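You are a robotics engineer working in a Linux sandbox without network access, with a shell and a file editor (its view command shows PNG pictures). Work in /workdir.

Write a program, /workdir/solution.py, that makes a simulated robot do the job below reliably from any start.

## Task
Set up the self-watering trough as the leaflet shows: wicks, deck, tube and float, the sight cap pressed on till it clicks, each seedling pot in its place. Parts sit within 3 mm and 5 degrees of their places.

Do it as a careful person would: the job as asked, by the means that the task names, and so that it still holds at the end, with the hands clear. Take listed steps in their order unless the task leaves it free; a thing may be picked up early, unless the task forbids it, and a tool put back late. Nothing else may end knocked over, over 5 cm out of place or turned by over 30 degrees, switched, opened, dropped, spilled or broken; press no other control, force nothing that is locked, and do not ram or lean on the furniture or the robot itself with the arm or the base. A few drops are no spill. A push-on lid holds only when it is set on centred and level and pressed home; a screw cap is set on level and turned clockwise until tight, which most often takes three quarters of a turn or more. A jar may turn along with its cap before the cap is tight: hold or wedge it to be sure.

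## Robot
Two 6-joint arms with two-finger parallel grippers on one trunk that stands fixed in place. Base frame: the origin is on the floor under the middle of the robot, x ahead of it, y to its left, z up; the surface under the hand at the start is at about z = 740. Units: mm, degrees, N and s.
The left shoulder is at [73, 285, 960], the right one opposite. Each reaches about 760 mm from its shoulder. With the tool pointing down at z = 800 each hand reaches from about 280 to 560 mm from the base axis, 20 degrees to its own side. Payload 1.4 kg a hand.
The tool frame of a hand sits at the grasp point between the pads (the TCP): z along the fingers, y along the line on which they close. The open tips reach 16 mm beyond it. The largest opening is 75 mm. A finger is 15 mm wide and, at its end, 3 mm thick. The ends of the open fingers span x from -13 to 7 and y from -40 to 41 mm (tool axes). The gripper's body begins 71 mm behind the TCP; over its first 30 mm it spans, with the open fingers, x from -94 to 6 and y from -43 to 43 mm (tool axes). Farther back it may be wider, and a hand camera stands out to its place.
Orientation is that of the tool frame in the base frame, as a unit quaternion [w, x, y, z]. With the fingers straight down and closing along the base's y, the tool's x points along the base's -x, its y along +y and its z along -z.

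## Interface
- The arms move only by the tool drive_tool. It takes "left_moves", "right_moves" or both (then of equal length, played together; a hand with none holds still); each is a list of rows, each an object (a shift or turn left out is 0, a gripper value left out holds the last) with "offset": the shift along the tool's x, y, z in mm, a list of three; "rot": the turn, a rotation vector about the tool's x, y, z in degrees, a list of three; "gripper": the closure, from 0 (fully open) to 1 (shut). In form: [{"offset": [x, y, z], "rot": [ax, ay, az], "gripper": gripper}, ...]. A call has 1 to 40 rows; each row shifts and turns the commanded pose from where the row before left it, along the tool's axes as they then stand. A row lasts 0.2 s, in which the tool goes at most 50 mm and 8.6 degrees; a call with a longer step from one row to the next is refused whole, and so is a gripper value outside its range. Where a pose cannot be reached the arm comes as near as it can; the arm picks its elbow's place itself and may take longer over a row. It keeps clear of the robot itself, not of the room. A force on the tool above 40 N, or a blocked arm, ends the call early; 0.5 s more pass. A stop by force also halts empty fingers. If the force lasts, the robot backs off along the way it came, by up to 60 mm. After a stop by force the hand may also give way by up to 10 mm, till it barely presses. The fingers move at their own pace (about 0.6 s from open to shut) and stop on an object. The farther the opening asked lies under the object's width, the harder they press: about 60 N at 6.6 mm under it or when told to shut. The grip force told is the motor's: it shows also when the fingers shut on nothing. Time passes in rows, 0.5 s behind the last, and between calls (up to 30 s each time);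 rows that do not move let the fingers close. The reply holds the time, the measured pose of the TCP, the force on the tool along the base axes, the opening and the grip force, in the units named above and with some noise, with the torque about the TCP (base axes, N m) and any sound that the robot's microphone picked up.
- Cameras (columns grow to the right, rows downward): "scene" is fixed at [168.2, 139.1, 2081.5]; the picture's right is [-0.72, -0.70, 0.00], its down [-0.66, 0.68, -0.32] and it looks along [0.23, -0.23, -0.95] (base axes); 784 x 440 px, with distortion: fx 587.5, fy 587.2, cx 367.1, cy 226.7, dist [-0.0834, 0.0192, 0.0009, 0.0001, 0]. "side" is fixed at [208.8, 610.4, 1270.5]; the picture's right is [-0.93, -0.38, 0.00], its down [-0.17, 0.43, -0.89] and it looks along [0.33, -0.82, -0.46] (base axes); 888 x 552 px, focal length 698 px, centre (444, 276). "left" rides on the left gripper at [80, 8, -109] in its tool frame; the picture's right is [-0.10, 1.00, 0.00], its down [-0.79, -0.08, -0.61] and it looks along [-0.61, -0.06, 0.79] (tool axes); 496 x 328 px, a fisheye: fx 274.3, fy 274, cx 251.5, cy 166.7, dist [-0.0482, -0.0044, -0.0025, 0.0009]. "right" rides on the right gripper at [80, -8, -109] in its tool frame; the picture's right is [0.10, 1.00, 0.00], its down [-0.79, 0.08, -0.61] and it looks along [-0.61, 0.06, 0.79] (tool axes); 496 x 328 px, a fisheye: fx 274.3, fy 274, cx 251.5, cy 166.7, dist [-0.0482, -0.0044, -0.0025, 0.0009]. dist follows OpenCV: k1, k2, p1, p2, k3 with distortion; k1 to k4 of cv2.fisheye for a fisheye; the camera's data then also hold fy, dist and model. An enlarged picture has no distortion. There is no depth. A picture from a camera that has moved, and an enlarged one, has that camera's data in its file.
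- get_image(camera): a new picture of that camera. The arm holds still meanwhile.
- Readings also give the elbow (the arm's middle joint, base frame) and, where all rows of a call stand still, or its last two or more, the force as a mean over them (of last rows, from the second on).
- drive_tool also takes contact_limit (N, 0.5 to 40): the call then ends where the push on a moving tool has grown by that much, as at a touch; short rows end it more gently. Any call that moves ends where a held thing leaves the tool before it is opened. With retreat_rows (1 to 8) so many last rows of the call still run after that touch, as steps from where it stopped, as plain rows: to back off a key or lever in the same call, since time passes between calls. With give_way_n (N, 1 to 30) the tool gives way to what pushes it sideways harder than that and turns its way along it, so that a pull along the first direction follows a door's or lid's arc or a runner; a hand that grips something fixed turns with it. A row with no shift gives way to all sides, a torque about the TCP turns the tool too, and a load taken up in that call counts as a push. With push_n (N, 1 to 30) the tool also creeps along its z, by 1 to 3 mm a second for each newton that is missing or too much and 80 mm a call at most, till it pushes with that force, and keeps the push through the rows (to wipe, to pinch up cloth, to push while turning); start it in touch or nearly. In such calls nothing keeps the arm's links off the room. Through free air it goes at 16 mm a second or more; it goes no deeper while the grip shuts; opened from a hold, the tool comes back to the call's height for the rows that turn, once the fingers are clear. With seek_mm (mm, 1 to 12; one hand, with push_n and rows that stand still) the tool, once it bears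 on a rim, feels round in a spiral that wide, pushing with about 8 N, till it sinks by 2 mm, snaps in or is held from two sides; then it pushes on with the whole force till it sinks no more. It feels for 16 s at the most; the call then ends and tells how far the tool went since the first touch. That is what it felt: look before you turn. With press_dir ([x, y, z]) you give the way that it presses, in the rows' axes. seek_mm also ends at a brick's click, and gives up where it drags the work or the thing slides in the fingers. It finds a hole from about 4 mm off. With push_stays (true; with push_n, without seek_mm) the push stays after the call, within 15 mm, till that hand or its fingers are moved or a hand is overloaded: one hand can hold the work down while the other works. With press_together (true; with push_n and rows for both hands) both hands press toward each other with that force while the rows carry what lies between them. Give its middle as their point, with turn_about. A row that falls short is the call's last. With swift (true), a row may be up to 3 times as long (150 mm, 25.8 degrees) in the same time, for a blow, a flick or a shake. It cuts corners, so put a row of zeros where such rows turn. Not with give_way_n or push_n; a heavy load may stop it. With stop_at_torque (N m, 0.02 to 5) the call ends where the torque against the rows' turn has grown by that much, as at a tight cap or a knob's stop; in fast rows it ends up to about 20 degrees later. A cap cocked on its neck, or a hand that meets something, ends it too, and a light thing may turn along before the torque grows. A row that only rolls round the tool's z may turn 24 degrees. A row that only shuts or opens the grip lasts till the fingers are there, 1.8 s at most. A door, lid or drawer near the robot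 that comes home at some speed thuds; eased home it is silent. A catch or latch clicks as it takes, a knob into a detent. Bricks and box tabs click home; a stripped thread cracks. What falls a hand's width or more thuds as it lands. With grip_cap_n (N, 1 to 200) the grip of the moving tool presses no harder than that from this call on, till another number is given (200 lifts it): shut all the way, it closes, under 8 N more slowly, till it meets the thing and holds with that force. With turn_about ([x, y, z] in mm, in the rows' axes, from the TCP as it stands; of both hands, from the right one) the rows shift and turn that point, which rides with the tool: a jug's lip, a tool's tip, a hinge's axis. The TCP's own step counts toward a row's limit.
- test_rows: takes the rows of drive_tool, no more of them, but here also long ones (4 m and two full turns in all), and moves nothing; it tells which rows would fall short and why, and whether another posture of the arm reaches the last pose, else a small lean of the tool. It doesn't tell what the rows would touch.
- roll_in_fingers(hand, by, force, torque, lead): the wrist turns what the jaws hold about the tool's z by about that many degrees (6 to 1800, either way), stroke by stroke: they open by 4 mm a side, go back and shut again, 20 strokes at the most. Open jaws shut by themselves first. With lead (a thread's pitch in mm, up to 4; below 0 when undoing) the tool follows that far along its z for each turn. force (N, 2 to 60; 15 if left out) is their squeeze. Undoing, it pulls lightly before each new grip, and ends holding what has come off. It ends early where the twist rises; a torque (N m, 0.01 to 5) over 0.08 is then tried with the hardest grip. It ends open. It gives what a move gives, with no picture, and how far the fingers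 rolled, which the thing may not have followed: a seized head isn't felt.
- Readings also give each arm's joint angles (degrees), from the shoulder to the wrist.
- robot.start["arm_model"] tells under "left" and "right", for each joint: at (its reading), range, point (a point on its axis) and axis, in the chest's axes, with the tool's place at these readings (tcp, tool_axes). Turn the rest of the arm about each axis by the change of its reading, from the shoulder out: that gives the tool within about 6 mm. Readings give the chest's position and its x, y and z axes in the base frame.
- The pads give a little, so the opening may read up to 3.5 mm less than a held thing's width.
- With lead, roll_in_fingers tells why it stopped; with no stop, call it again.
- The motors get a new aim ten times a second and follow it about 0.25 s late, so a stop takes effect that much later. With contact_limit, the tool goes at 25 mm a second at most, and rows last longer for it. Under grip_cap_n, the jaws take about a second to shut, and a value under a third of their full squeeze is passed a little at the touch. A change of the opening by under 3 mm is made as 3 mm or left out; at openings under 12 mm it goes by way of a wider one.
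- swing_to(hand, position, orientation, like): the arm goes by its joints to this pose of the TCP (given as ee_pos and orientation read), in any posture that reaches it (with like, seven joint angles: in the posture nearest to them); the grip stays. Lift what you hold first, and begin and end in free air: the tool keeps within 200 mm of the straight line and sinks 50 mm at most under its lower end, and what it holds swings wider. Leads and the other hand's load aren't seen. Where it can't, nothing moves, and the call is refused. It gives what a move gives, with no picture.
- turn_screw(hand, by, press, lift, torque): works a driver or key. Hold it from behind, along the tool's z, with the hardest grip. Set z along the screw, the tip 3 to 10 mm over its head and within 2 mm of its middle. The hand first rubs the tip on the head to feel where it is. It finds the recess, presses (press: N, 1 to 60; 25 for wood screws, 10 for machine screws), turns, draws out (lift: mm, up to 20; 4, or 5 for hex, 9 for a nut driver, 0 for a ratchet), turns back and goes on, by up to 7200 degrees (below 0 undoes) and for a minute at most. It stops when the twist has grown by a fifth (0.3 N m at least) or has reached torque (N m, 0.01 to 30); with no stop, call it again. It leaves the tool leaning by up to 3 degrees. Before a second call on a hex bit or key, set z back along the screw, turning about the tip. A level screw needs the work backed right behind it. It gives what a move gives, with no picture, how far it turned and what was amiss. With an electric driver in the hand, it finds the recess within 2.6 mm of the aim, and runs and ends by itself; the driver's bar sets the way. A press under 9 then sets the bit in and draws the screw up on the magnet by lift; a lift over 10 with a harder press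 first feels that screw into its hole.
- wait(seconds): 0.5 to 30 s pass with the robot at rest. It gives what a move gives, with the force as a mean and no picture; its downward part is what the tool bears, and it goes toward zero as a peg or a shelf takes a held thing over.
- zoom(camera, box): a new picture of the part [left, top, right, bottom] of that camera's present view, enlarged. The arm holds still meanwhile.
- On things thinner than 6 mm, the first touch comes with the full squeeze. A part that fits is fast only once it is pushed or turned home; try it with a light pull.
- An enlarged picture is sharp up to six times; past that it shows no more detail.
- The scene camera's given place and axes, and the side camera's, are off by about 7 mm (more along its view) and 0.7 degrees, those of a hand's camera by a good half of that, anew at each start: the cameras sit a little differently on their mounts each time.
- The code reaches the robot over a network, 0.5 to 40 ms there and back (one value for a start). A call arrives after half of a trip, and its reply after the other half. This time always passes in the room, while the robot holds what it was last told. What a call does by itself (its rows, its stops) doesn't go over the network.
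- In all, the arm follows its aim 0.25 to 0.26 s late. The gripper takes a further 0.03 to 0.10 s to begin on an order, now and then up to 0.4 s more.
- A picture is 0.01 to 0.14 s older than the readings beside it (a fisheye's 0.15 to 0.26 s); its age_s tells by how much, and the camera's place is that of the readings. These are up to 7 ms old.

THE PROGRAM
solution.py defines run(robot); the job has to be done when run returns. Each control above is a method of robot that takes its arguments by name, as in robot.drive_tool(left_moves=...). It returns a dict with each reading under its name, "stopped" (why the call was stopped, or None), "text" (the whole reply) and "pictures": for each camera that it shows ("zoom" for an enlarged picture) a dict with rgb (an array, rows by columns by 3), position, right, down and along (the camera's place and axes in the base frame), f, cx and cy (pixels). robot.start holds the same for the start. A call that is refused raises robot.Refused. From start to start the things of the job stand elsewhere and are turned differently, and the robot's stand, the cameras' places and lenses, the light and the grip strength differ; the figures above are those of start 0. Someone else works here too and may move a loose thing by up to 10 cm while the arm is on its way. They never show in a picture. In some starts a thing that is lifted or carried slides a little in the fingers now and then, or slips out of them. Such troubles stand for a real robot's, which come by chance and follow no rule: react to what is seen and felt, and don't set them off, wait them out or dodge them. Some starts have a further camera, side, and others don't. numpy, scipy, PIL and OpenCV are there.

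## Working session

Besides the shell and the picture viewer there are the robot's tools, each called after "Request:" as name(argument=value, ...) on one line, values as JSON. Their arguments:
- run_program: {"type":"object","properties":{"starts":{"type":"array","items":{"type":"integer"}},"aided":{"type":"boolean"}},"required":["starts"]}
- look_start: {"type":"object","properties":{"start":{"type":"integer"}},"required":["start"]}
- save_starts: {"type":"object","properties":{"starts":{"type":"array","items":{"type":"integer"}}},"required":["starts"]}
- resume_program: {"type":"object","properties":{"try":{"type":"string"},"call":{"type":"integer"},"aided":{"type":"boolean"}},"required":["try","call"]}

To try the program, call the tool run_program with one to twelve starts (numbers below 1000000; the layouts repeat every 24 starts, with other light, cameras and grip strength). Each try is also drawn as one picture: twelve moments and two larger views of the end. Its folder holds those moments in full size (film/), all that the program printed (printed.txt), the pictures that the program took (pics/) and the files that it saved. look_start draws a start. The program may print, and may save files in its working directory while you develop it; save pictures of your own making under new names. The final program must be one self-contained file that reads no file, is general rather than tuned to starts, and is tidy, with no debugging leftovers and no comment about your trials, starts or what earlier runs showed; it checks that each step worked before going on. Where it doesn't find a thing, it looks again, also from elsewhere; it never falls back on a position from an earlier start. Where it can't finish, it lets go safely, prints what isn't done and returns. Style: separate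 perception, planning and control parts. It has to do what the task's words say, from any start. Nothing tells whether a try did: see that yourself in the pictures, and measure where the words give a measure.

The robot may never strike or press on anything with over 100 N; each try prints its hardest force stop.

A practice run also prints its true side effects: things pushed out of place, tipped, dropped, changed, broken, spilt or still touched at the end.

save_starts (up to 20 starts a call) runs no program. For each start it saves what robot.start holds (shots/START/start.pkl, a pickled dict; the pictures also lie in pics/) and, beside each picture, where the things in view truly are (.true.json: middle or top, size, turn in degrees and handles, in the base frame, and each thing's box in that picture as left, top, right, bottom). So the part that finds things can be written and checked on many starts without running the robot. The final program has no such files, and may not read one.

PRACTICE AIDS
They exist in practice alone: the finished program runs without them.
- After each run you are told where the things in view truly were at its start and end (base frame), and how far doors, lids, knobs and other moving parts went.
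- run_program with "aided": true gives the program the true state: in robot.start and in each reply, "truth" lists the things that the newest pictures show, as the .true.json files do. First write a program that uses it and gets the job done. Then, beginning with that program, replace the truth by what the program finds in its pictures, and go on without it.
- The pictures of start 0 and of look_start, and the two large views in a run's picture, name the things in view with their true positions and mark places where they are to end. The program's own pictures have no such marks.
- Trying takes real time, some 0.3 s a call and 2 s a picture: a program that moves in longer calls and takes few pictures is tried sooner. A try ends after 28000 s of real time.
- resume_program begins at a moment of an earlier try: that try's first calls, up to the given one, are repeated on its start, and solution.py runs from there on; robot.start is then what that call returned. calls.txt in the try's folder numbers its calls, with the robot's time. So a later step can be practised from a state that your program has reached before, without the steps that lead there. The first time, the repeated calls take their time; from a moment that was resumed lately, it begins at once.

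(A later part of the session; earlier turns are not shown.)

```bash
cd /workdir && cat dev/log.py dev/ck.py dev/ed.py dev/vm.py; ls runs | tail -20; ls runs/027_start21 | head -50; tail -30 runs/027_start21/out.txt
```

```text
import pickle as _pk, time as _time, traceback as _tb, io as _io, zlib as _zl, base64 as _b64
np.set_printoptions(precision=2,suppress=True,linewidth=200)
_F=open('out.txt','w'); _S=dict(n=0,calls=0,truth=[],job=None,t0=_time.time())
def P(*a): print(*a,file=_F,flush=True)
def _dg(d): return d/np.r_[1,1,1,DEG,DEG,DEG]
_fit=fit_shape
def fit_shape(view,shape,T,cov,screens=()):
    f=_fit(view,shape,T,cov,screens); l=_S.get('last')
    if not l or not l[-1] or (f and f.count>=14 and f.score>l[-1].score+0.04): _S['last']=(view,shape,T,cov,screens,f)
    return f
_measure=Eyes.measure
def _m(self,hand,view,thing):
    _S['last']=None; before=thing.pose; T0,c0=self.belief.expect(hand.camera,thing); r=_measure(self,hand,view,thing)
    if _S['last']:
        _,shape,T,cov,screens,f=_S['last']; _S['n']+=1; n=_S['n']
        d=(hand.camera.pose[:3,:3]@(f.pose[:3,3]-T0[:3,3])) if f else None
        P(f"  m{n} c{view.call} {thing.kind.name}/{thing.state} {r}",f"n{f.count} found {f.found:.2f} score {f.score:.2f} sur {f.surprise(T0,c0):.0f} d {d} lean {angle_between(f.pose[:3,2],T0[:3,2]):.1f} at {thing.pose[:3,3].round()}" if f else '')
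        _pk.dump(dict(call=view.call,f=view.f,centre=view.centre,kind=thing.kind.name,T=T,cov=cov,fit=f and f.pose,gap=hand.gap,cam=hand.camera.pose,tool=hand.pose,
            screens=[(next((t.kind.name for t in self.bench.things if t.kind.screen is s),'hand'),p,g) for s,p,g in screens]),_M); _M.flush()
    else: P(f"  m- c{view.call} {thing.kind.name}/{thing.state} None")
    return r
_M=open('meas.pkl','wb')
Eyes.measure=_m
_zoom=Camera.zoom
def _z(self,*a):
    v=_zoom(self,*a); v.call=_S['calls']; open('zooms.txt','a').write(f'{v.call}\n'); return v
Camera.zoom=_z
def _trace(cls,name,fmt=lambda *a,**k:'',after=None):
    if not hasattr(cls,name): return
    f=getattr(cls,name)
    def g(self,*a,**k):
        if fmt: P(f"{name} [c{_S['calls']} {_time.time()-_S['t0']:.0f}s]",fmt(self,*a,**k))
        r=f(self,*a,**k)
        if after: P(f"   {name} c{_S['calls']} ->",r,after(self,*a,**k))
        return r
    setattr(cls,name,g)
def _tl(T): return f"az {heading(-T[:3,0]):.0f} tilt {-np.arctan2(T[2,0],-T[2,2])/DEG:.0f} at {T[:3,3].round()}"
def _rel(seat,thing):
    T=inv(seat.pose)@thing.pose; return f"rel {seat.pose[:3,:3]@T[:3,3]} off {seat.offset(thing):.2f} lean {seat.lean(thing):.1f}"
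_trace(Handler,'approach',lambda s,t,h:f"{t.kind.name} {h.hand.side} {_tl(h.take)} -> {_tl(h.leave)} {'seat' if h.target.seat else 'stop'}")
_trace(Handler,'take',lambda s,t,h:f"{t.kind.name} {h.hand.side} {_tl(h.take)} w {h.grasp.width} play {h.source.play}",lambda s,t,h:f"gap {h.hand.gap} slip {_dg(twist_between(inv(h.grasp.pose),t.local))}")
_trace(Handler,'insert',lambda s,h,si:f"{_tl(h.pose)} drop {si.drop:.0f} gap {h.gap}")
_trace(Handler,'set_down',lambda s,h,si:f"{_tl(h.pose)} gap {h.gap}")
_trace(Handler,'look_in',None,lambda s,h,se:_rel(se,h.held))
_trace(Handler,'lower',None,lambda s,h,se,z,w=0:f"to {z} w{w} {_rel(se,h.held)} F {h.force}")
_trace(Hand,'bear',None,lambda s,st,p:f"load {st[-1][1]} miss {apply(s.pose,p)-apply(st[-1][0],p)} turn {_dg(twist_between(st[-1][0],s.pose))[3:]} F {s.force}")
_trace(Handler,'sits',None,lambda s,h,v,t:f"{t.kind.name} {_rel(t.place,t)}")
_trace(Eyes,'find_fingers',None,lambda s,h:h.side)
_trace(Handler,'sight',lambda s,h,t:t.kind.name)
_trace(Eyes,'search',None,lambda s,h,t,p,*a:f'{t.kind.name} round {p} at {t.middle} axis {t.pose[:3,2]}')
_trace(Handler,'release',lambda s,h,si:f"F {h.force}")
_trace(Eyes,'survey',after=lambda s:[t.kind.name for t in s.bench.things if t.state=='lost'])
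_settle=Hand.settle
def _st(self,pose,*a,**k):
    c=_S['calls']; r=_settle(self,pose,*a,**k); d=twist_between(self.pose,pose)
    P(f"    settle {_S['calls']-c} left {self.pose[:3,:3]@d[:3]} {np.linalg.norm(d[3:])/DEG:.1f} F {self.force}")
    return r
Hand.settle=_st
_D=open('drive.pkl','wb')
_drive=Hand.drive
def _dr(self,path,*a,**k):
    q0=self.arm.solve(self.tool.told)[0]; r=_drive(self,path,*a,**k)
    _pk.dump(dict(call=_S['calls'],side=self.side,q0=q0,goal=path[-1],n=len(path),told=self.tool.told,aim=self.aim,lead=self.lead.state.copy(),force=self.force,torque=self.reply[self.side+'_torque'],k=k),_D); _D.flush()
    if not r and not self.reply['stopped']: P('   SHORT',_S['calls'],self.reply['text'][-300:])
    return r
Hand.drive=_dr
class _Rob:
    def __init__(s,r): s.r=r; s.start=r.start; s.Refused=r.Refused
    def __getattr__(s,n):
        def call(**k):
            _S['calls']+=1; r=getattr(s.r,n)(**k)
            if r.get('stopped'): P('   STOP',_S['calls'],r['stopped'])
            odd=[l for l in r['text'].split('\n') if not l.startswith(('time:','left_','right_','chest ','left joints','right joints','stops so far')) and l.strip()]
            if odd and n!='zoom': P('   TEXT',_S['calls'],odd)
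            if r.get('truth'): _S['truth']=r['truth']
            return r
        return call
_KINDS={k.name:k for k in (TROUGH,LEAFLET,BLOCK,WICK,DECK,TUBE,FLOAT,CAP,*POTS.values())}
_CLS={c.__name__:c for c in list(globals().values()) if isinstance(c,type)}
class _Pk(_pk.Pickler):
    def persistent_id(s,o):
        if isinstance(o,Kind): return ('kind',o.name)
        if isinstance(o,_Rob): return ('rob',)
        if isinstance(o,type) and _CLS.get(o.__name__) is o and o.__module__==Job.__module__: return ('cls',o.__name__)
        if isinstance(o,View): return ('view',o.f,o.centre,o.told,o.size)
        if o is _S['rob'].Refused: return ('refused',)
        if isinstance(o,np.ndarray) and o.size>1e6 and o.dtype==np.float32: return ('field',np.minimum(o,250).astype(np.uint8).tobytes(),o.shape)
        if isinstance(o,np.ndarray) and o.ndim==3 and o.dtype==np.uint8: return ('pic',o.shape)
class _Un(_pk.Unpickler):
    def persistent_load(s,p):
        if p[0]=='field': return np.frombuffer(p[1],np.uint8).reshape(p[2]).astype(np.float32)
        if p[0]=='refused': return _S['rob'].Refused
        if p[0]=='view':
            v=View.__new__(View); v.f,v.centre,v.told,v.size=p[1:]; return v
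        if p[0]=='pic': return np.zeros(p[1],np.uint8)
        return {'kind':lambda:_KINDS[p[1]],'rob':lambda:_S['rob'],'cls':lambda:_CLS[p[1]],'none':lambda:None}[p[0]]()
def checkpoint(tag):
    b=_io.BytesIO(); _Pk(b).dump((_S['job'],_S['calls'])); open(f"ck{_S['calls']}",'wb').write(_zl.compress(b.getvalue())); P('CHECKPOINT',_S['calls'],tag)
def _ck(cls,name):
    f=getattr(cls,name)
    def g(self,*a,**k):
        checkpoint(name); return f(self,*a,**k)
    setattr(cls,name,g)
_ck(Job,'advance')
_init=Job.__init__
def _ji(self,robot): _init(self,robot); _S['job']=self
Job.__init__=_ji
_run=run
_print=print
def print(*a,**k):
    if 'file' not in k: _print('!!',*a,file=_F,flush=True)
    _print(*a,**k)
STATE=None
def resumed(job): job.work(); job.finish()
def run(robot):
    _S['rob']=_Rob(robot)
    try:
        if STATE:
            _S['job'],_S['calls']=_Un(_io.BytesIO(_zl.decompress(_b64.b64decode(STATE)))).load(); resumed(_S['job'])
        else: _run(_S['rob'])
    except Exception: P(_tb.format_exc()); _print(_tb.format_exc()[-400:])
    P('END',_S['calls'],round(_time.time()-_S['t0']),'s, cpu',round(_time.process_time()))
from vm import *
import io,zlib
_CLS={c.__name__:c for c in list(globals().values()) if isinstance(c,type)}
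class Refused(Exception): pass
class _Un(pickle.Unpickler):
    def persistent_load(s,p):
        if p[0]=='field': return np.frombuffer(p[1],np.uint8).reshape(p[2]).astype(np.float32)
        if p[0]=='refused': return Refused
        if p[0]=='view':
            v=View.__new__(View); v.f,v.centre,v.told,v.size=p[1:]; return v
        if p[0]=='pic': return np.zeros(p[1],np.uint8)
        return {'kind':lambda:KINDS[p[1]],'rob':lambda:None,'cls':lambda:_CLS[p[1]],'none':lambda:None}[p[0]]()
def load(run,n): return _Un(io.BytesIO(zlib.decompress(open(rundir(run)+f'/ck{n}','rb').read()))).load()[0]
if __name__=='__main__':
    job=load(sys.argv[1],sys.argv[2])
    for t in job.bench.things: print(t.kind.name,t.state,t.middle,t.pose[:3,2],round(heading(t.pose[:3,0])),t.sighted,t.refuted)
def sub(p,a,b):
    p='/workdir/'+p; s=open(p).read(); assert s.count(a)==1,(p,a,s.count(a)); open(p,'w').write(s.replace(a,b))
def between(p,a,b,new):
    p='/workdir/'+p; s=open(p).read(); i=s.index(a); j=s.index(b,i) if b else len(s); open(p,'w').write(s[:i]+new+s[j:])
from lib import *
def stream(p):
    f=open(p,'rb'); L=[]
    while True:
        try: L.append(pickle.load(f))
        except EOFError: return L
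KINDS={k.name:k for k in (TROUGH,LEAFLET,BLOCK,WICK,DECK,TUBE,FLOAT,CAP,*POTS.values())}
def rundir(r): return sorted(glob.glob(f'/workdir/runs/{r}*'))[0]
def getview(run,call):
    d=rundir(run); calls=[int(l.split()[0]) for l in open(d+'/calls.txt') if 'zoom' in l]; files=sorted(glob.glob(d+'/pics/*_zoom.png'),key=lambda f:int(os.path.basename(f).split('_')[0]))
    if os.path.exists(d+'/zooms.txt'): calls=[int(x) for x in open(d+'/zooms.txt')]
    p=files[calls.index(call)-len(calls)][:-4]; j=json.load(open(p+'.json')); j['rgb']=cv2.imread(p+'.png')[:,:,::-1].copy(); return View(j)
def scr(m): return [(hand_shape(round(m['gap']*2)/2) if n=='hand' else KINDS[n].screen,p,g) for n,p,g in m['screens']]
def meas(run): return stream(rundir(run)+'/meas.pkl')
if __name__=='__main__':
    run=sys.argv[1]; M=meas(run); ims=[]
    for c in sys.argv[2:]:
        raw=c.endswith('r'); c=int(c.rstrip('r')); v=getview(run,c); im=draw(v,[],gain=1.4)
        for m in M:
            if m['call']==c and not raw:
                for T,col in((m['T'],(255,120,0)),(m['fit'],(0,255,0))):
                    if T is not None:
                        for p in Samples(v,KINDS[m['kind']].shape,T,scr(m)).pixels: cv2.circle(im,tuple(np.round(p*16).astype(int)),18,col,-1,cv2.LINE_AA,4)
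        cv2.putText(im,str(c),(5,18),0,0.6,(0,255,255),2); ims.append(im)
    grid(ims,min(3,len(ims)))
026_start100
026_start101
026_start102
026_start103
026_start104
026_start105
026_start106
026_start107
026_start96
026_start97
026_start98
026_start99
027_start14
027_start15
027_start16
027_start17
027_start18
027_start19
027_start20
027_start21
calls.txt
ck10
ck110
ck117
ck130
ck143
ck155
ck17
ck182
ck191
ck206
ck213
ck218
ck222
ck226
ck230
ck234
ck238
ck31
ck43
ck55
ck71
ck81
ck96
drive.pkl
film
film.png
meas.pkl
out.txt
pics
printed.txt
solution.py
zooms.txt
CHECKPOINT 213 advance
survey [c214 718s] 
   survey c218 -> None []
!! Looking again: there is no way to bring the sight cap to its place
CHECKPOINT 218 advance
survey [c218 729s] 
   survey c222 -> None []
!! Looking again: there is no way to bring the sight cap to its place
CHECKPOINT 222 advance
survey [c222 746s] 
   survey c226 -> None []
!! Looking again: there is no way to bring the sight cap to its place
CHECKPOINT 226 advance
survey [c226 762s] 
   survey c230 -> None []
!! Looking again: there is no way to bring the sight cap to its place
CHECKPOINT 230 advance
survey [c230 779s] 
   survey c234 -> None []
!! Looking again: there is no way to bring the sight cap to its place
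CHECKPOINT 234 advance
survey [c234 796s] 
   survey c238 -> None []
!! Looking again: there is no way to bring the sight cap to its place
CHECKPOINT 238 advance
survey [c238 812s] 
   survey c242 -> None []
!! Looking again: there is no way to bring the sight cap to its place
!! Not done: sight cap, yellow pot, pink pot, blue pot
END 242 829 s, cpu 120
```

```bash
cd /workdir/dev && python3 ck.py 027_start21 213; ls ../runs/027_start21/film; grep -n "sight cap" ../runs/027_start21/out.txt | head -20; cat ../src/a_geometry.py | sed -n '/^class Arm/,$p'
```

```text
trough loose [ 584.45 -136.74  771.14] [0. 0. 1.] -89 True []
leaflet loose [ 816.89 -178.51  872.03] [ 0. -0.  1.] -93 False []
deck seated [ 584.79 -137.34  800.44] [-0.  0.  1.] -89 True []
parts block loose [385.65 -78.6  748.04] [0. 0. 1.] 82 True []
float seated [ 585.7  -234.89  792.05] [-0.   -0.02  1.  ] -89 True []
pink pot loose [ 488.63 -121.87  765.18] [-0. -0.  1.] 0 True []
yellow pot loose [ 409.42 -278.79  765.  ] [-0.  0.  1.] 0 False []
blue pot loose [ 422.62 -517.56  764.99] [-0.  0.  1.] 0 False []
tube seated [ 585.95 -235.22  783.17] [-0. -0.  1.] -89 True []
wick seated [583.52 -97.18 766.29] [-0. -0.  1.] -89 True []
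wick seated [582.61 -38.59 766.3 ] [-0. -0.  1.] -89 True []
wick seated [ 584.59 -177.45  766.37] [ 0. -0.  1.] -89 True []
sight cap loose [ 667.96 -252.15  754.  ] [-0.45 -0.89 -0.04] 61 True []
00_0s.png
01_47s.png
02_65s.png
03_84s.png
04_100s.png
05_121s.png
06_157s.png
07_193s.png
08_227s.png
09_266s.png
10_317s.png
11_353s.png
84:  m28 c73 sight cap/loose True n87 found 0.69 score 0.36 sur 8 d [ 3.59  6.15 -1.01] lean 4.4 at [ 681. -232.  754.]
172:  m55 c145 sight cap/loose True n51 found 0.84 score 0.57 sur 8 d [-2.51 -5.9  -3.22] lean 2.8 at [ 680. -228.  755.]
253:sight [c206 664s] sight cap
256:  m91 c208 sight cap/loose True n115 found 0.83 score 0.56 sur 1 d [-1.5  -1.57  0.11] lean 0.4 at [ 679. -230.  755.]
267:!! Looking again: there is no way to bring the sight cap to its place
271:!! Looking again: there is no way to bring the sight cap to its place
275:!! Looking again: there is no way to bring the sight cap to its place
279:!! Looking again: there is no way to bring the sight cap to its place
283:!! Looking again: there is no way to bring the sight cap to its place
287:!! Looking again: there is no way to bring the sight cap to its place
291:!! Looking again: there is no way to bring the sight cap to its place
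295:!! Looking again: there is no way to bring the sight cap to its place
296:!! Not done: sight cap, yellow pot, pink pot, blue pot
class Arm:
    """Kinematics of one arm. Joint angles turn the same way for both arms here."""

    SHOULDER, UPPER, FORE, WRIST = (20, 0, 0), (0, 0, 264), (245, 0, 60), (0, 0, -74)
    TOOL = np.array([44.0, 0.0, 166.3])
    FLIP = np.diag([-1.0, 1.0, -1.0])
    STIFFNESS = np.array([80e3, 80e3, 80e3, 10e3, 10e3, 10e3]) * DEG      # N mm for a degree

    def __init__(self, model, chest):
        self.base = np.array([*model["point"][0][:2], model["point"][1][2]]) + chest
        self.sign = np.sign(model["axis"][0][2])
        self.limits = self.read_limits = np.sort([self.angles(end) for end in np.array(model["range"]).T], axis=0)

    def angles(self, reading):
        q = np.asarray(reading, float)[[0, 1, 3, 4, 5, 6]] - (0, 0, 0, 0, 90, 0)
        return q * (self.sign, 1, 1, 1, self.sign, self.sign)

    def chain(self, q):
        """The tool's pose, and a point and the axis of each joint."""
        turn = about(2, q[..., 0])
        pitch = turn @ about(1, q[..., 1] + q[..., 2] + q[..., 3] - 180)
        shoulder = self.base + turn @ self.SHOULDER
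        elbow = shoulder + turn @ about(1, q[..., 1]) @ self.UPPER
        bend = elbow + turn @ about(1, q[..., 1] + q[..., 2] - 90) @ self.FORE
        wrist = bend + pitch @ self.WRIST
        R = pitch @ about(0, -q[..., 4]) @ about(2, -q[..., 5]) @ self.FLIP
        points = [np.broadcast_to(self.base, wrist.shape), shoulder, elbow, bend, wrist, wrist]
        axes = [turn[..., 2], turn[..., 1], turn[..., 1], turn[..., 1], -pitch[..., 0], R[..., 2]]
        return frame(R, wrist + R @ self.TOOL), np.stack(points, -2), np.stack(axes, -2)

    def pose(self, q):
        return self.chain(np.asarray(q, float))[0]

    def jacobian(self, q):
        """The tool's twist, along its own axes, for a degree of each joint."""
        T, points, axes = self.chain(q)
        return np.vstack([T[:3, :3].T @ np.cross(axes, T[:3, 3] - points).T, T[:3, :3].T @ axes.T]) * DEG

    def solve(self, T):
        """Joint angles for tool poses, and how many degrees they keep from the limits (below 0: out of reach)."""
        R = T[..., :3, :3]
        wrist = T[..., :3, 3] - R @ self.TOOL - self.base
        q1 = np.arctan2(wrist[..., 1], wrist[..., 0]) / DEG
        M = about(2, -q1) @ R @ self.FLIP
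        pitch = np.arctan2(M[..., 0, 2], M[..., 2, 2]) / DEG
        q5 = np.arcsin(np.clip(M[..., 1, 2], -1, 1)) / DEG
        q6 = -np.arctan2(M[..., 1, 0], M[..., 1, 1]) / DEG
        link = about(1, pitch) @ self.WRIST
        r = np.hypot(wrist[..., 0], wrist[..., 1]) - self.SHOULDER[0] - link[..., 0]
        z = wrist[..., 2] - link[..., 2]
        upper, fore, span = self.UPPER[2], np.linalg.norm(self.FORE), np.hypot(r, z)
        bent = np.arccos(np.clip((span ** 2 - upper ** 2 - fore ** 2) / (2 * upper * fore), -1, 1))
        q2 = (np.arctan2(r, z) - np.arctan2(fore * np.sin(bent), upper + fore * np.cos(bent))) / DEG
        q3 = (bent + np.arctan2(self.FORE[2], self.FORE[0])) / DEG
        q = np.stack([q1, q2, q3, pitch + 180 - q2 - q3, q5, q6], -1)
        slack = np.minimum(q - self.limits[0], self.limits[1] - q).min(-1)
        return q, np.minimum(slack, (upper + fore - span - 3) / 2)


class Shape:
    """A rigid thing: convex solids with holes, and the edges by which it is seen.

    An edge's cue is a weighting of log red, green and blue that is higher on the edge's
    `inside`; a cue of zeros stands for a change of any kind. An edge with a `facing`
    counts only for cameras on that side of it.
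    """

    def __init__(self):
        self.solids = []
        self.cones = []
        self.edges = np.zeros((0, 15))
        self.centre, self.radius = np.zeros(3), 0.0

    def solid(self, planes, *holes):
        self.solids.append((planes, holes))
        return self

    def bound(self, centre, radius):
        self.centre, self.radius = np.array(centre, float), radius
        return self

    def _add(self, points, *rest):
        parts = [np.broadcast_to(np.asarray(a, float), points.shape) for a in (points, *rest)]
        self.edges = np.vstack([self.edges, np.hstack(parts)])

    def line(self, a, b, inside, cue, step=6.0, facing=(0, 0, 0)):
        a, b = np.array(a, float), np.array(b, float)
        n = max(2, int(round(np.linalg.norm(b - a) / step)))
        self._add(a + np.outer((np.arange(n) + 0.5) / n, b - a), unit(b - a), inside, cue, facing)

    def rectangle(self, hx, hy, z, inside, cue, step=6.0, facing=(0, 0)):
        """A level rectangle; `inside` and `facing` are given as (outward, upward)."""
        for out, half, spacing in (((0, hy, 0), (hx, 0, 0), step), ((hx, 0, 0), (0, hy, 0), step / 2)):
            for middle in (np.array(out), -np.array(out)):
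                sides = [unit(middle) * v[0] + UP * v[1] for v in (inside, facing)]
                self.line(middle - half + UP * z, middle + half + UP * z, sides[0], cue, spacing, sides[1])

    def circle(self, r, z, inside, cue, x=0.0, n=24, facing=(0, 0)):
        """A level circle; `inside` and `facing` are given as (outward, upward)."""
        out = ring_points(1.0, 0.0, n=n)
        self._add(out * r + (x, 0, z), np.cross(UP, out), out * inside[0] + UP * inside[1], cue,
                  out * facing[0] + UP * facing[1])

    def turned(self, profile, cue, *holes):
        """A body of revolution with the (radius, height) corners given from below, seen by its outline."""
        corners = np.array([(0, profile[0][1]), *profile, (0, profile[-1][1])], float)
        runs = unit(np.diff(corners, axis=0))
        normals = runs[:, ::-1] * (1, -1)
        for (r0, z0), (r1, z1) in zip(profile, profile[1:]):
            if z1 > z0:
                self.solid(drum(r0, z0, r1, z1), *holes)
                self.cones.append((r0, z0, r1, z1, np.array(cue, float), int(np.clip((z1 - z0) / 2, 1, 14))))
        for (r, z), below, above, run in zip(profile, normals, normals[1:], runs[1:]):
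            if below @ run < 0:
                for away in (below, above):
                    self.circle(r, z, -below - above, cue, n=int(np.clip(3 * r, 24, 48)), facing=-away)
        return self

    def edges_from(self, eye):
        """Edge samples as rows (point, tangent, inside, cue) for a camera at `eye`."""
        rows = [self.edges[((eye - self.edges[:, :3]) * self.edges[:, 12:]).sum(1) >= 0, :12]]
        for r0, z0, r1, z1, cue, n in self.cones:
            slope = (r1 - r0) / (z1 - z0)
            c = (r0 + slope * (eye[2] - z0)) / max(np.hypot(eye[0], eye[1]), 1e-6)
            if abs(c) >= 0.98:
                continue
            s = (np.arange(n)[:, None] + 0.5) / n
            for side in (1, -1):
                out = direction(heading(eye) + side * np.arccos(c) / DEG)
                points = out * (r0 + s * (r1 - r0)) + UP * (z0 + s * (z1 - z0))
                rows.append(np.hstack([points, np.tile(np.r_[unit(out * slope + UP), -out, cue], (n, 1))]))
        return np.vstack(rows)

    def hides(self, points, eye, grow):
        """Which of the points the shape hides from the eye (both in the shape's frame)."""
        step = eye - points
        s = np.clip(((self.centre - points) * step).sum(1) / (step * step).sum(1), 0, 1)
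        near = np.linalg.norm(points + s[:, None] * step - self.centre, axis=1) < self.radius + max(grow, 0)
        hidden = np.zeros(len(points), bool)
        for planes, holes in self.solids:
            k = np.flatnonzero(near & ~hidden)
            if not len(k):
                break
            a, b = ray_span(planes, points[k], step[k], grow)
            a, b = np.maximum(a, 0), np.minimum(b, 1)
            hit = a < b
            for hole in holes:
                c, d = ray_span(hole, points[k], step[k], -grow)
                hit &= (c > a) | (d < b)
            hidden[k] = hit
        return hidden
```

View /workdir/runs/027_start21/film.png

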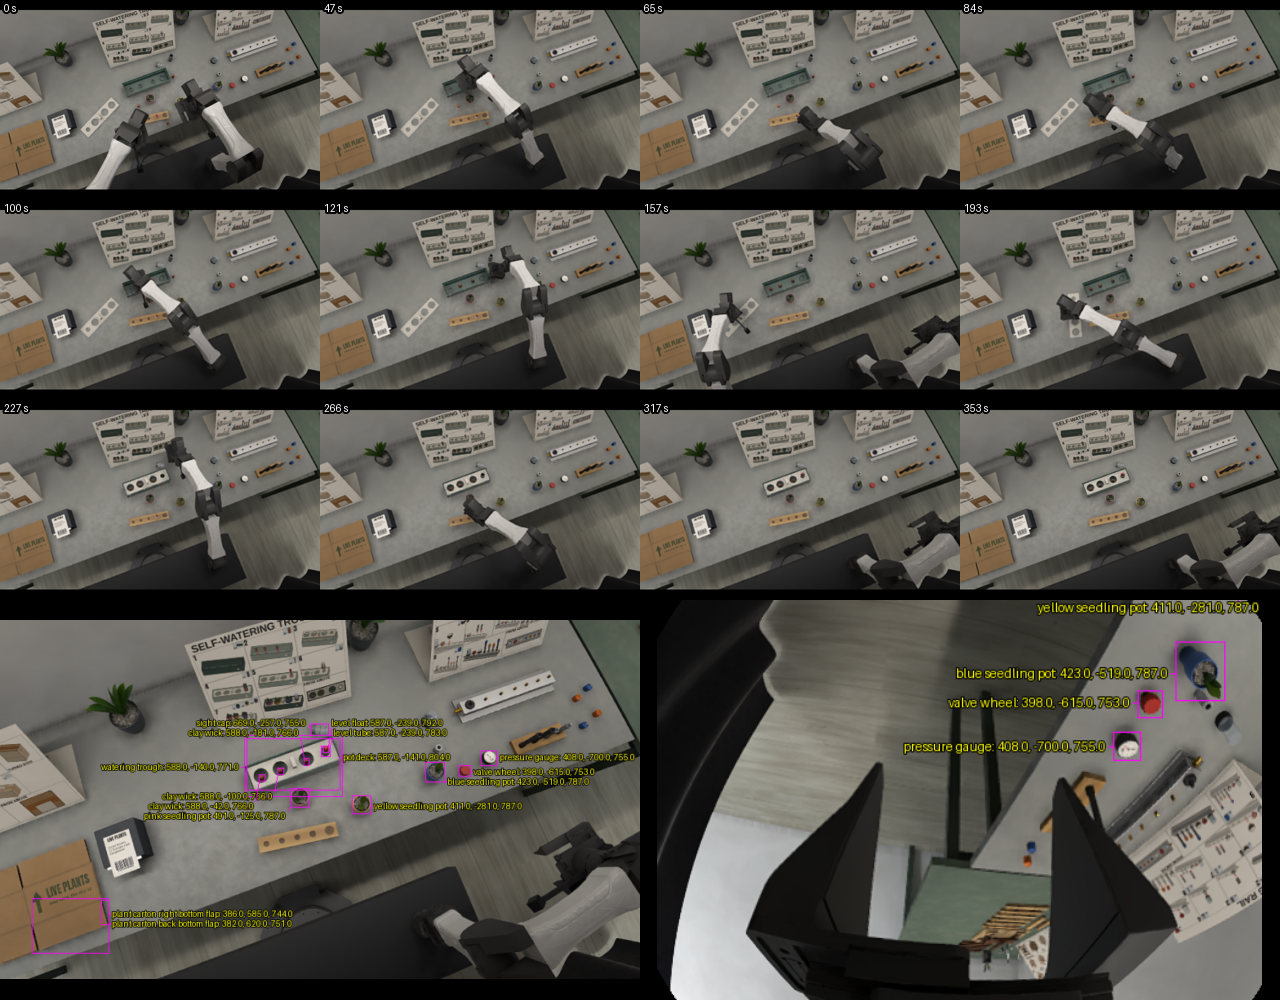

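```bash
cd /workdir/dev && cat > t30.py <<'E'
from ck import *
import time
def table(job,thing,top=8,without=()):
    pl=job.planner; room=pl.room(thing,*without); rows=[]
    for si,site in enumerate(sources_of(room,thing)):
        for hand,g in pl.options(thing.kind):
            poses=site.spins(thing.kind)@g.pose
            q,slack=hand.arm.solve(poses); sl=np.minimum(slack,hand.arm.solve(shifted(poses,site.rise*UP))[1])
            roll=np.arcsin(np.clip(poses[:,2,1],-1,1))/DEG
            ok=(sl>0)&(poses[:,2,2]<-0.3)&(np.abs(roll)<30)
            if ok.any():
                cl=room.arm_clearance(hand.arm,q[ok],hand_balls(opening(g,site)))
                for c,s,p,r in zip(cl,sl[ok],poses[ok],roll[ok]): rows.append((c,s,hand.side,g.width,round(heading(-p[:3,0])),round(-np.arctan2(p[2,0],-p[2,2])/DEG),round(r),site.play,p[:3,3].round(),(inv(g.pose)[:3,2]).round(2)))
    rows.sort(key=lambda r:-min(r[0],2*r[1]))
    for r in rows[:top]: print('  clear %.1f slack %.1f'%r[:2],*r[2:])
if __name__=='__main__':
  for n in sys.argv[2:]:
    job=load(sys.argv[1],n); print(n,[t.kind.name for t in job.bench.things if t.state=='seated'],job.bench.cap.middle,job.bench.cap.pose[:3,2])
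    table(job,job.bench.cap)
    t=time.time(); seats=job.steps[4][1]; c,h=job.planner.route(job.bench.cap,seats[0].sites()); print('route',c,len(h),time.time()-t)
E
OMP_NUM_THREADS=1 python3 t30.py 027_start21 17 96 155 213
```

```text
17 [] [ 663.72 -255.79  754.72] [-0.48 -0.88 -0.  ]
  clear -3.6 slack 5.1 right 26.5 -111 -35 12 4.0 [ 653. -271.  763.] [-0.82  0.   -0.57]
  clear -3.7 slack 3.3 right 26.5 -113 -25 12 4.0 [ 659. -261.  764.] [-0.91  0.   -0.42]
  clear -3.9 slack 2.6 right 26.5 -114 -20 12 7.0 [ 659. -261.  764.] [-0.94  0.   -0.34]
  clear -4.1 slack 7.8 right 26.5 68 30 -12 7.0 [ 658. -262.  763.] [ 0.87  0.   -0.5 ]
  clear -4.2 slack 7.8 right 26.5 68 30 -12 4.0 [ 658. -262.  763.] [ 0.87  0.   -0.5 ]
  clear -4.2 slack 5.1 right 26.5 -111 -35 12 7.0 [ 653. -271.  763.] [-0.82  0.   -0.57]
  clear -4.5 slack 12.1 right 26.5 67 15 -24 7.0 [ 658. -259.  764.] [ 0.97  0.   -0.26]
  clear -4.6 slack 2.6 right 26.5 -114 -20 12 4.0 [ 659. -261.  764.] [-0.94  0.   -0.34]
route inf 0 2.726353406906128
96 ['wick', 'wick', 'wick'] [ 670.8  -254.54  752.95] [-0.44 -0.9  -0.06]
  clear -4.0 slack 13.5 right 26.5 70 19 -24 7.0 [ 665. -258.  761.] [ 0.97  0.   -0.26]
  clear -4.2 slack 6.6 right 26.5 71 34 -12 7.0 [ 665. -261.  761.] [ 0.87  0.   -0.5 ]
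  clear -4.3 slack 0.1 right 50 -28 30 4 4.0 [ 666. -253.  762.] [ 0. -1.  0.]
  clear -4.3 slack 0.1 right 50 -28 30 4 7.0 [ 666. -253.  762.] [ 0. -1.  0.]
  clear -4.6 slack 13.5 right 26.5 70 19 -24 4.0 [ 665. -258.  761.] [ 0.97  0.   -0.26]
  clear -4.8 slack 6.6 right 26.5 71 34 -12 4.0 [ 665. -261.  761.] [ 0.87  0.   -0.5 ]
  clear -5.3 slack 2.1 right 26.5 -112 -24 12 4.0 [ 666. -260.  762.] [-0.94  0.   -0.34]
  clear -5.5 slack 2.6 right 26.5 -110 -29 12 4.0 [ 666. -261.  761.] [-0.91  0.   -0.42]
route inf 0 2.7050039768218994
155 ['deck', 'wick', 'wick', 'wick'] [ 668.44 -251.41  753.84] [-0.46 -0.89 -0.05]
  clear -3.0 slack 2.6 right 26.5 -117 -38 0 7.0 [ 660. -268.  761.] [-0.82  0.   -0.57]
  clear -3.2 slack 2.5 right 26.5 -117 -43 0 7.0 [ 659. -269.  761.] [-0.77  0.   -0.64]
  clear -3.6 slack 2.6 right 26.5 -117 -38 0 4.0 [ 660. -268.  761.] [-0.82  0.   -0.57]
  clear -3.7 slack 1.5 right 26.5 -117 -38 0 4.0 [ 664. -260.  762.] [-0.82  0.   -0.57]
  clear -3.9 slack 2.5 right 26.5 -117 -43 0 4.0 [ 659. -269.  761.] [-0.77  0.   -0.64]
  clear -4.1 slack 1.3 right 26.5 -117 -43 0 7.0 [ 664. -260.  761.] [-0.77  0.   -0.64]
  clear -4.5 slack 1.5 right 26.5 -117 -38 0 7.0 [ 664. -260.  762.] [-0.82  0.   -0.57]
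  clear -5.1 slack 2.7 right 26.5 -109 -38 12 4.0 [ 658. -268.  761.] [-0.82  0.   -0.57]
route inf 0 3.169628143310547
213 ['deck', 'float', 'tube', 'wick', 'wick', 'wick'] [ 667.96 -252.15  754.  ] [-0.45 -0.89 -0.04]
  clear -2.9 slack 2.2 right 26.5 -117 -38 0 4.0 [ 659. -269.  761.] [-0.82  0.   -0.57]
  clear -3.0 slack 1.8 right 26.5 -117 -43 0 4.0 [ 664. -261.  761.] [-0.77  0.   -0.64]
  clear -3.1 slack 3.1 right 26.5 -117 -43 0 4.0 [ 659. -270.  761.] [-0.77  0.   -0.64]
  clear -3.4 slack 1.1 right 26.5 -117 -38 0 4.0 [ 664. -260.  762.] [-0.82  0.   -0.57]
  clear -3.5 slack 2.2 right 26.5 -117 -38 0 7.0 [ 659. -269.  761.] [-0.82  0.   -0.57]
  clear -3.8 slack 3.1 right 26.5 -117 -43 0 7.0 [ 659. -270.  761.] [-0.77  0.   -0.64]
  clear -4.1 slack 3.2 right 26.5 -108 -38 12 4.0 [ 658. -268.  761.] [-0.82  0.   -0.57]
  clear -4.2 slack 1.0 right 26.5 -113 -23 12 4.0 [ 663. -257.  763.] [-0.94  0.   -0.34]
route inf 0 3.36903715133667
```

```bash
cd /workdir/dev && cat > t31.py <<'E'
from ck import *
job=load('027_start21',213); pl=job.planner; cap=job.bench.cap; hand=job.hands[1]; arm=hand.arm
print(arm.limits, arm.base, job.bench.leaflet.pose[:3,3])
def parts(pose,gap,room):
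    q,sl=arm.solve(pose); B=hand_balls(gap); P=apply(pose,B[:,:3]); out={}
    out['table']=(P[:,2]-TABLE-B[:,3])
    for t in job.bench.standing([cap]):
        r=Room([t],job.bench.clutter); r.clutter=type('C',(),{'distance':staticmethod(lambda f:np.full(len(f),99.))})
        out[t.kind.name]=r.distance(P,False)-B[:,3]
    out['clutter']=job.bench.clutter.distance(P)-B[:,3]
    return {k:(round(v.min(),1),B[v.argmin()].round().tolist()) for k,v in out.items() if v.min()<6}, q.round(), round(float(sl),1), room.arm_clearance(arm,q[None],B)
room=pl.room(cap)
ax=heading(cap.pose[:3,2]); mid=cap.middle.copy(); mid[2]=TABLE+14
import itertools
rows=[]
for kind,base,w in (('side',ax,26.5),('side',ax+180,26.5),('end',ax+90,50),('end',ax-90,50)):
    G=np.array(list(itertools.product((-20,-10,0,10,20),range(-50,61,5),range(-30,31,6),(-10,0,10,17) if kind=='side' else (0,),(0,3))),float)
    R=tool_rotation(base+G[:,0],G[:,1])
    R=about(2,base+G[:,0])@about(0,G[:,2])@about(2,-base-G[:,0])@R
    c=mid+np.outer(G[:,3],direction(ax))+G[:,4:5]*UP
    poses=frame(R,c-R@Grasp.PAD)
    q,sl=arm.solve(poses); sl=np.minimum(sl,arm.solve(shifted(poses,40*UP))[1]); ok=np.flatnonzero(sl>1)
    gap=w+8
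    cl=room.arm_clearance(arm,q[ok],hand_balls(gap))
    for i in np.argsort(-np.minimum(cl,2*sl[ok]))[:6]: print(kind,round(base),G[ok[i]],'cl %.1f sl %.1f'%(cl[i],sl[ok[i]]),parts(poses[ok[i]],gap,room))
    k=ok[(G[ok,0]==0)&(G[ok,4]==0)]; clk=room.arm_clearance(arm,q[k],hand_balls(gap))
    for i in np.argsort(-np.minimum(clk,2*sl[k]))[:2]: print('   aligned',G[k[i]],'cl %.1f sl %.1f'%(clk[i],sl[k[i]]),parts(poses[k[i]],gap,room))
E
OMP_NUM_THREADS=1 python3 t31.py; sed -n '/^class Clutter/,/^class Thing/p' ../src/e_survey.py; grep -n "def tool_rotation" -A6 ../src/a_geometry.py
```

```text
[[-148.61  -88.06    2.33  -87.74  -90.93 -121.09]
 [ 172.39  117.94  175.33   88.26   85.07  114.91]] [  60.1 -299.9  960.1] [ 749.92 -175.54  740.05]
side -117 [ 20. -30.  24.  17.   3.] cl -0.3 sl 11.1 ({'table': (np.float64(1.9), [-5.0, -20.0, 16.0, 0.0]), 'trough': (np.float64(-0.3), [6.0, -27.0, -17.0, 0.0])}, array([ -9.,  74.,  50.,  33., -31.,  88.]), 11.3, array([-0.28]))
side -117 [ 20. -30.  30.  17.   3.] cl -0.4 sl 20.7 ({'table': (np.float64(0.4), [-5.0, -20.0, 16.0, 0.0]), 'trough': (np.float64(-0.4), [6.0, -27.0, -17.0, 0.0]), 'deck': (np.float64(5.6), [6.0, -27.0, -17.0, 0.0])}, array([ -9.,  70.,  62.,  20., -31.,  88.]), 20.7, array([-0.44]))
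side -117 [ 20. -25.  18.  17.   3.] cl -0.7 sl 2.8 ({'table': (np.float64(3.7), [-5.0, -20.0, 16.0, 0.0]), 'trough': (np.float64(-0.7), [6.0, -29.0, -23.0, 0.0]), 'deck': (np.float64(4.8), [6.0, -29.0, -23.0, 0.0])}, array([ -8.,  79.,  37.,  47., -25.,  89.]), 3.7, array([-0.7]))
side -117 [ 20. -25.  18.  17.   0.] cl -0.7 sl 2.9 ({'table': (np.float64(0.7), [-5.0, -20.0, 16.0, 0.0]), 'trough': (np.float64(-0.7), [6.0, -29.0, -23.0, 0.0]), 'deck': (np.float64(4.8), [6.0, -29.0, -23.0, 0.0])}, array([ -8.,  79.,  37.,  47., -25.,  89.]), 3.7, array([-0.7]))
side -117 [  0. -40.   0.  17.   3.] cl -0.9 sl 3.7 ({'trough': (np.float64(-0.9), [6.0, -32.0, -30.0, 1.0]), 'deck': (np.float64(4.7), [6.0, -32.0, -30.0, 1.0])}, array([-10.,  82.,  37.,  48., -38., 111.]), 3.7, array([-0.91]))
side -117 [  0. -40.   0.  17.   0.] cl -0.9 sl 3.6 ({'table': (np.float64(3.1), [-92.0, 43.0, -57.0, 3.0]), 'trough': (np.float64(-0.9), [6.0, -32.0, -30.0, 1.0]), 'deck': (np.float64(4.7), [6.0, -32.0, -30.0, 1.0])}, array([-10.,  82.,  37.,  48., -38., 111.]), 3.6, array([-0.91]))
   aligned [  0. -40.   0.  17.   0.] cl -0.9 sl 3.6 ({'table': (np.float64(3.1), [-92.0, 43.0, -57.0, 3.0]), 'trough': (np.float64(-0.9), [6.0, -32.0, -30.0, 1.0]), 'deck': (np.float64(4.7), [6.0, -32.0, -30.0, 1.0])}, array([-10.,  82.,  37.,  48., -38., 111.]), 3.6, array([-0.91]))
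   aligned [  0. -35.   0.  17.   0.] cl -2.1 sl 1.2 ({'trough': (np.float64(-2.1), [6.0, -32.0, -30.0, 1.0]), 'deck': (np.float64(3.1), [6.0, -32.0, -30.0, 1.0])}, array([ -9.,  83.,  31.,  54., -33., 111.]), 1.5, array([-2.14]))
side 63 [-20.  45.  12.   0.   3.] cl -0.9 sl 1.3 ({'table': (np.float64(4.4), [6.0, -20.0, 16.0, 0.0]), 'trough': (np.float64(-0.9), [6.0, 32.0, -30.0, 1.0]), 'deck': (np.float64(-0.7), [6.0, 35.0, -37.0, 1.0])}, array([ -4.,  78.,  34.,  39., -38., -32.]), 2.6, array([-0.88]))
side 63 [-20.  50.  18.   0.   3.] cl -1.3 sl 2.4 ({'table': (np.float64(2.6), [6.0, -20.0, 16.0, 0.0]), 'trough': (np.float64(-1.3), [6.0, 41.0, -51.0, 3.0]), 'deck': (np.float64(-0.5), [6.0, 35.0, -37.0, 1.0])}, array([ -6.,  79.,  36.,  35., -45., -28.]), 3.2, array([-1.28]))
side 63 [ 0. 50.  0. 17.  3.] cl -1.3 sl 1.9 ({'trough': (np.float64(-1.3), [-16.0, 32.0, -30.0, 1.0]), 'deck': (np.float64(4.4), [-16.0, 32.0, -30.0, 1.0])}, array([ -6.,  78.,  36.,  44., -46., -60.]), 3.2, array([-1.29]))
side 63 [ 0. 55.  0. 17.  3.] cl -1.4 sl 6.0 ({'table': (np.float64(-1.4), [85.0, -7.0, -116.0, 21.0]), 'trough': (np.float64(-1.0), [-27.0, 32.0, -30.0, 1.0])}, array([ -8.,  76.,  43.,  36., -51., -59.]), 6.9, array([-1.36]))
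side 63 [ 0. 50.  0. 17.  0.] cl -1.5 sl 2.0 ({'table': (np.float64(5.3), [6.0, 20.0, 16.0, 0.0]), 'trough': (np.float64(-1.5), [-27.0, 32.0, -30.0, 1.0]), 'deck': (np.float64(4.4), [-16.0, 32.0, -30.0, 1.0])}, array([ -6.,  78.,  36.,  43., -46., -60.]), 3.2, array([-1.46]))
side 63 [ 10.  50. -12.  17.   3.] cl -1.5 sl 8.5 ({'table': (np.float64(4.4), [6.0, 20.0, 16.0, 0.0]), 'trough': (np.float64(-1.5), [-27.0, 32.0, -30.0, 1.0]), 'deck': (np.float64(1.5), [-27.0, 32.0, -30.0, 1.0])}, array([ -6.,  72.,  48.,  37., -47., -75.]), 9.7, array([-1.47]))
   aligned [ 0. 50.  0. 17.  0.] cl -1.5 sl 2.0 ({'table': (np.float64(5.3), [6.0, 20.0, 16.0, 0.0]), 'trough': (np.float64(-1.5), [-27.0, 32.0, -30.0, 1.0]), 'deck': (np.float64(4.4), [-16.0, 32.0, -30.0, 1.0])}, array([ -6.,  78.,  36.,  43., -46., -60.]), 3.2, array([-1.46]))
   aligned [ 0. 50. -6. 17.  0.] cl -2.7 sl 12.4 ({'table': (np.float64(3.3), [6.0, 20.0, 16.0, 0.0]), 'trough': (np.float64(-2.7), [-16.0, 32.0, -30.0, 1.0]), 'deck': (np.float64(1.6), [-27.0, 32.0, -30.0, 1.0])}, array([ -6.,  70.,  53.,  29., -44., -60.]), 13.5, array([-2.72]))
end -27 [20. 30.  6.  0.  3.] cl 4.4 sl 4.1 ({'table': (np.float64(5.4), [6.0, -32.0, 16.0, 0.0]), 'trough': (np.float64(4.4), [85.0, -7.0, -116.0, 21.0])}, array([ 4., 72., 42., 35.,  0., 12.]), 6.3, array([4.36]))
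end -27 [20. 30.  0.  0.  3.] cl 2.4 sl 1.6 ({'trough': (np.float64(3.7), [85.0, 7.0, -116.0, 21.0]), 'float': (np.float64(2.4), [45.0, 0.0, -117.0, 12.0])}, array([ 6., 75., 37., 39.,  6., 11.]), 3.8, array([2.4]))
end -27 [20. 30. 12.  0.  3.] cl 2.3 sl 6.5 ({'table': (np.float64(2.3), [6.0, -32.0, 16.0, 0.0]), 'trough': (np.float64(3.5), [85.0, -7.0, -116.0, 21.0])}, array([ 2., 71., 46., 32., -6., 14.]), 8.5, array([2.27]))
end -27 [10. 30. 12.  0.  3.] cl 2.3 sl 8.7 ({'table': (np.float64(2.3), [6.0, -32.0, 16.0, 0.0]), 'trough': (np.float64(2.4), [85.0, -7.0, -116.0, 21.0]), 'float': (np.float64(2.8), [45.0, 0.0, -117.0, 12.0])}, array([ 3., 69., 49., 30.,  0., 23.]), 10.8, array([2.27]))
end -27 [20. 30.  6.  0.  0.] cl 2.0 sl 4.3 ({'table': (np.float64(2.4), [6.0, -32.0, 16.0, 0.0]), 'trough': (np.float64(2.0), [85.0, -7.0, -116.0, 21.0]), 'float': (np.float64(5.0), [45.0, 0.0, -117.0, 12.0])}, array([ 4., 73., 42., 35.,  0., 12.]), 6.4, array([2.02]))
end -27 [20. 30.  0.  0.  0.] cl 0.9 sl 1.8 ({'table': (np.float64(5.7), [6.0, 32.0, 16.0, 0.0]), 'trough': (np.float64(1.2), [85.0, 7.0, -116.0, 21.0]), 'float': (np.float64(0.9), [45.0, 0.0, -117.0, 12.0])}, array([ 6., 75., 37., 39.,  6., 11.]), 3.9, array([0.91]))
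   aligned [ 0. 25. 18.  0.  0.] cl -3.5 sl 6.9 ({'table': (np.float64(-3.5), [6.0, -32.0, 16.0, 0.0]), 'trough': (np.float64(2.8), [6.0, -29.0, -57.0, 3.0]), 'float': (np.float64(-0.3), [45.0, 0.0, -117.0, 12.0])}, array([ 1., 71., 46., 32., -3., 33.]), 8.9, array([-3.47]))
   aligned [ 0. 30. 12.  0.  0.] cl -3.6 sl 9.6 ({'table': (np.float64(-0.7), [6.0, -32.0, 16.0, 0.0]), 'trough': (np.float64(-3.6), [6.0, -29.0, -51.0, 3.0]), 'deck': (np.float64(2.3), [6.0, -29.0, -51.0, 3.0]), 'float': (np.float64(1.2), [25.0, 0.0, -117.0, 12.0])}, array([ 4., 69., 50., 29.,  6., 33.]), 11.6, array([-3.6]))
end -207 [-20. -20. -30.   0.   3.] cl -30.3 sl 1.5 ({'table': (np.float64(-5.2), [-5.0, 32.0, 16.0, 0.0]), 'trough': (np.float64(-14.5), [-82.0, 32.0, -76.0, 17.0]), 'deck': (np.float64(-30.3), [-69.0, 29.0, -44.0, 2.0]), 'float': (np.float64(-26.4), [-44.0, 0.0, -110.0, 34.0]), 'tube': (np.float64(-12.1), [-30.0, 0.0, -76.0, 17.0]), 'wick': (np.float64(4.0), [-82.0, 0.0, -76.0, 17.0])}, array([   8.,   58.,   83.,    4.,    1., -120.]), 1.5, array([-30.34]))
end -207 [-20. -25. -24.   0.   3.] cl -33.0 sl 1.4 ({'table': (np.float64(-2.8), [-5.0, 32.0, 16.0, 0.0]), 'trough': (np.float64(-12.0), [-82.0, 32.0, -76.0, 17.0]), 'deck': (np.float64(-33.0), [-69.0, 29.0, -44.0, 2.0]), 'float': (np.float64(-17.6), [-44.0, 0.0, -110.0, 34.0]), 'tube': (np.float64(-20.2), [-30.0, 32.0, -76.0, 17.0]), 'wick': (np.float64(-4.8), [-82.0, 0.0, -76.0, 17.0])}, array([  11.,   60.,   78.,    9.,    9., -120.]), 1.4, array([-33.04]))
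end -207 [-20. -20. -30.   0.   0.] cl -33.3 sl 1.5 ({'table': (np.float64(-8.2), [-5.0, 32.0, 16.0, 0.0]), 'trough': (np.float64(-14.5), [-82.0, 32.0, -76.0, 17.0]), 'deck': (np.float64(-33.3), [-69.0, 29.0, -44.0, 2.0]), 'float': (np.float64(-28.2), [-44.0, 0.0, -110.0, 34.0]), 'tube': (np.float64(-13.5), [-44.0, 0.0, -110.0, 34.0]), 'wick': (np.float64(1.4), [-82.0, 0.0, -76.0, 17.0])}, array([   8.,   59.,   83.,    3.,    1., -120.]), 1.5, array([-33.3]))
end -207 [-20. -35. -24.   0.   3.] cl -34.3 sl 2.5 ({'table': (np.float64(-6.5), [-92.0, 55.0, -57.0, 3.0]), 'trough': (np.float64(-19.8), [-81.0, 53.0, -51.0, 3.0]), 'deck': (np.float64(-34.3), [-56.0, 47.0, -37.0, 1.0]), 'float': (np.float64(-19.3), [-30.0, 32.0, -76.0, 17.0]), 'tube': (np.float64(-22.9), [-30.0, 32.0, -76.0, 17.0]), 'wick': (np.float64(-19.0), [-82.0, 0.0, -76.0, 17.0])}, array([  13.,   62.,   81.,   -1.,   20., -119.]), 2.5, array([-34.31]))
end -207 [-20. -35. -18.   0.   3.] cl -34.4 sl 1.3 ({'table': (np.float64(-1.1), [-92.0, 55.0, -57.0, 3.0]), 'trough': (np.float64(-17.2), [-81.0, 53.0, -51.0, 3.0]), 'deck': (np.float64(-34.4), [-69.0, 29.0, -44.0, 2.0]), 'float': (np.float64(-20.2), [-30.0, 32.0, -76.0, 17.0]), 'tube': (np.float64(-23.3), [-30.0, 32.0, -76.0, 17.0]), 'wick': (np.float64(-18.3), [-82.0, 0.0, -76.0, 17.0])}, array([  14.,   64.,   75.,    9.,   22., -120.]), 1.3, array([-34.41]))
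end -207 [-20. -25. -30.   0.   3.] cl -34.6 sl 2.6 ({'table': (np.float64(-5.3), [-5.0, 32.0, 16.0, 0.0]), 'trough': (np.float64(-13.8), [-82.0, 32.0, -76.0, 17.0]), 'deck': (np.float64(-34.6), [-69.0, 29.0, -44.0, 2.0]), 'float': (np.float64(-20.4), [-44.0, 0.0, -110.0, 34.0]), 'tube': (np.float64(-16.2), [-30.0, 32.0, -76.0, 17.0]), 'wick': (np.float64(-5.8), [-82.0, 0.0, -76.0, 17.0])}, array([  10.,   59.,   85.,   -1.,    6., -118.]), 2.6, array([-34.62]))
class Clutter:
    """The things that the survey left unexplained, as heaps that are the higher the wider they are."""

    CELL = 6.0

    def __init__(self, survey):
        self.origin = np.array([CORNER[0], CORNER[1] - EXTENT[1], TABLE])
        spots = self.origin + self.CELL * np.moveaxis(np.indices((*(EXTENT / self.CELL).astype(int), 1)), 0, -1)[:, :, 0]
        pixels = survey.pixels(spots)
        free = main_patch(survey.plain | survey.shaded)
        self.table = lookup(free, pixels)
        front = np.median(ndimage.binary_erosion(self.table, iterations=2).argmax(0)) + 2
        heaps = lookup(opened(~free & survey.unexplained, 6), pixels)
        heaps[:int(front)] = self.table[:int(front)] = False
        self.front = self.origin[0] + self.CELL * front
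        heaps[-1] = True
        height = np.where(heaps, np.minimum(80 + 1.5 * self.CELL * ndimage.distance_transform_edt(heaps), 300), -1)
        self.field = self.CELL * ndimage.distance_transform_edt(self.CELL * np.arange(60) > height[..., None]).astype(np.float32)

    def _cells(self, points):
        return np.clip(np.rint((points - self.origin) / self.CELL).astype(int), 0, np.array(self.field.shape) - 1)

    def distance(self, points):
        return self.field[tuple(self._cells(points).T)]

    def on_table(self, points):
        return self.table[tuple(np.moveaxis(self._cells(points), -1, 0)[:2])]


class Thing(Node):
126:def tool_rotation(azimuth, tilt):
127-    """Fingers down and closing level; the hand's camera faces `azimuth`, the tips lean that way by `tilt`."""
128-    return about(2, azimuth) @ about(1, -np.asarray(tilt)) @ np.diag([-1.0, 1.0, -1.0])
129-
130-
131-def hull(points):
132-    """Planes (outward normal, offset) of the convex hull of the points."""
```

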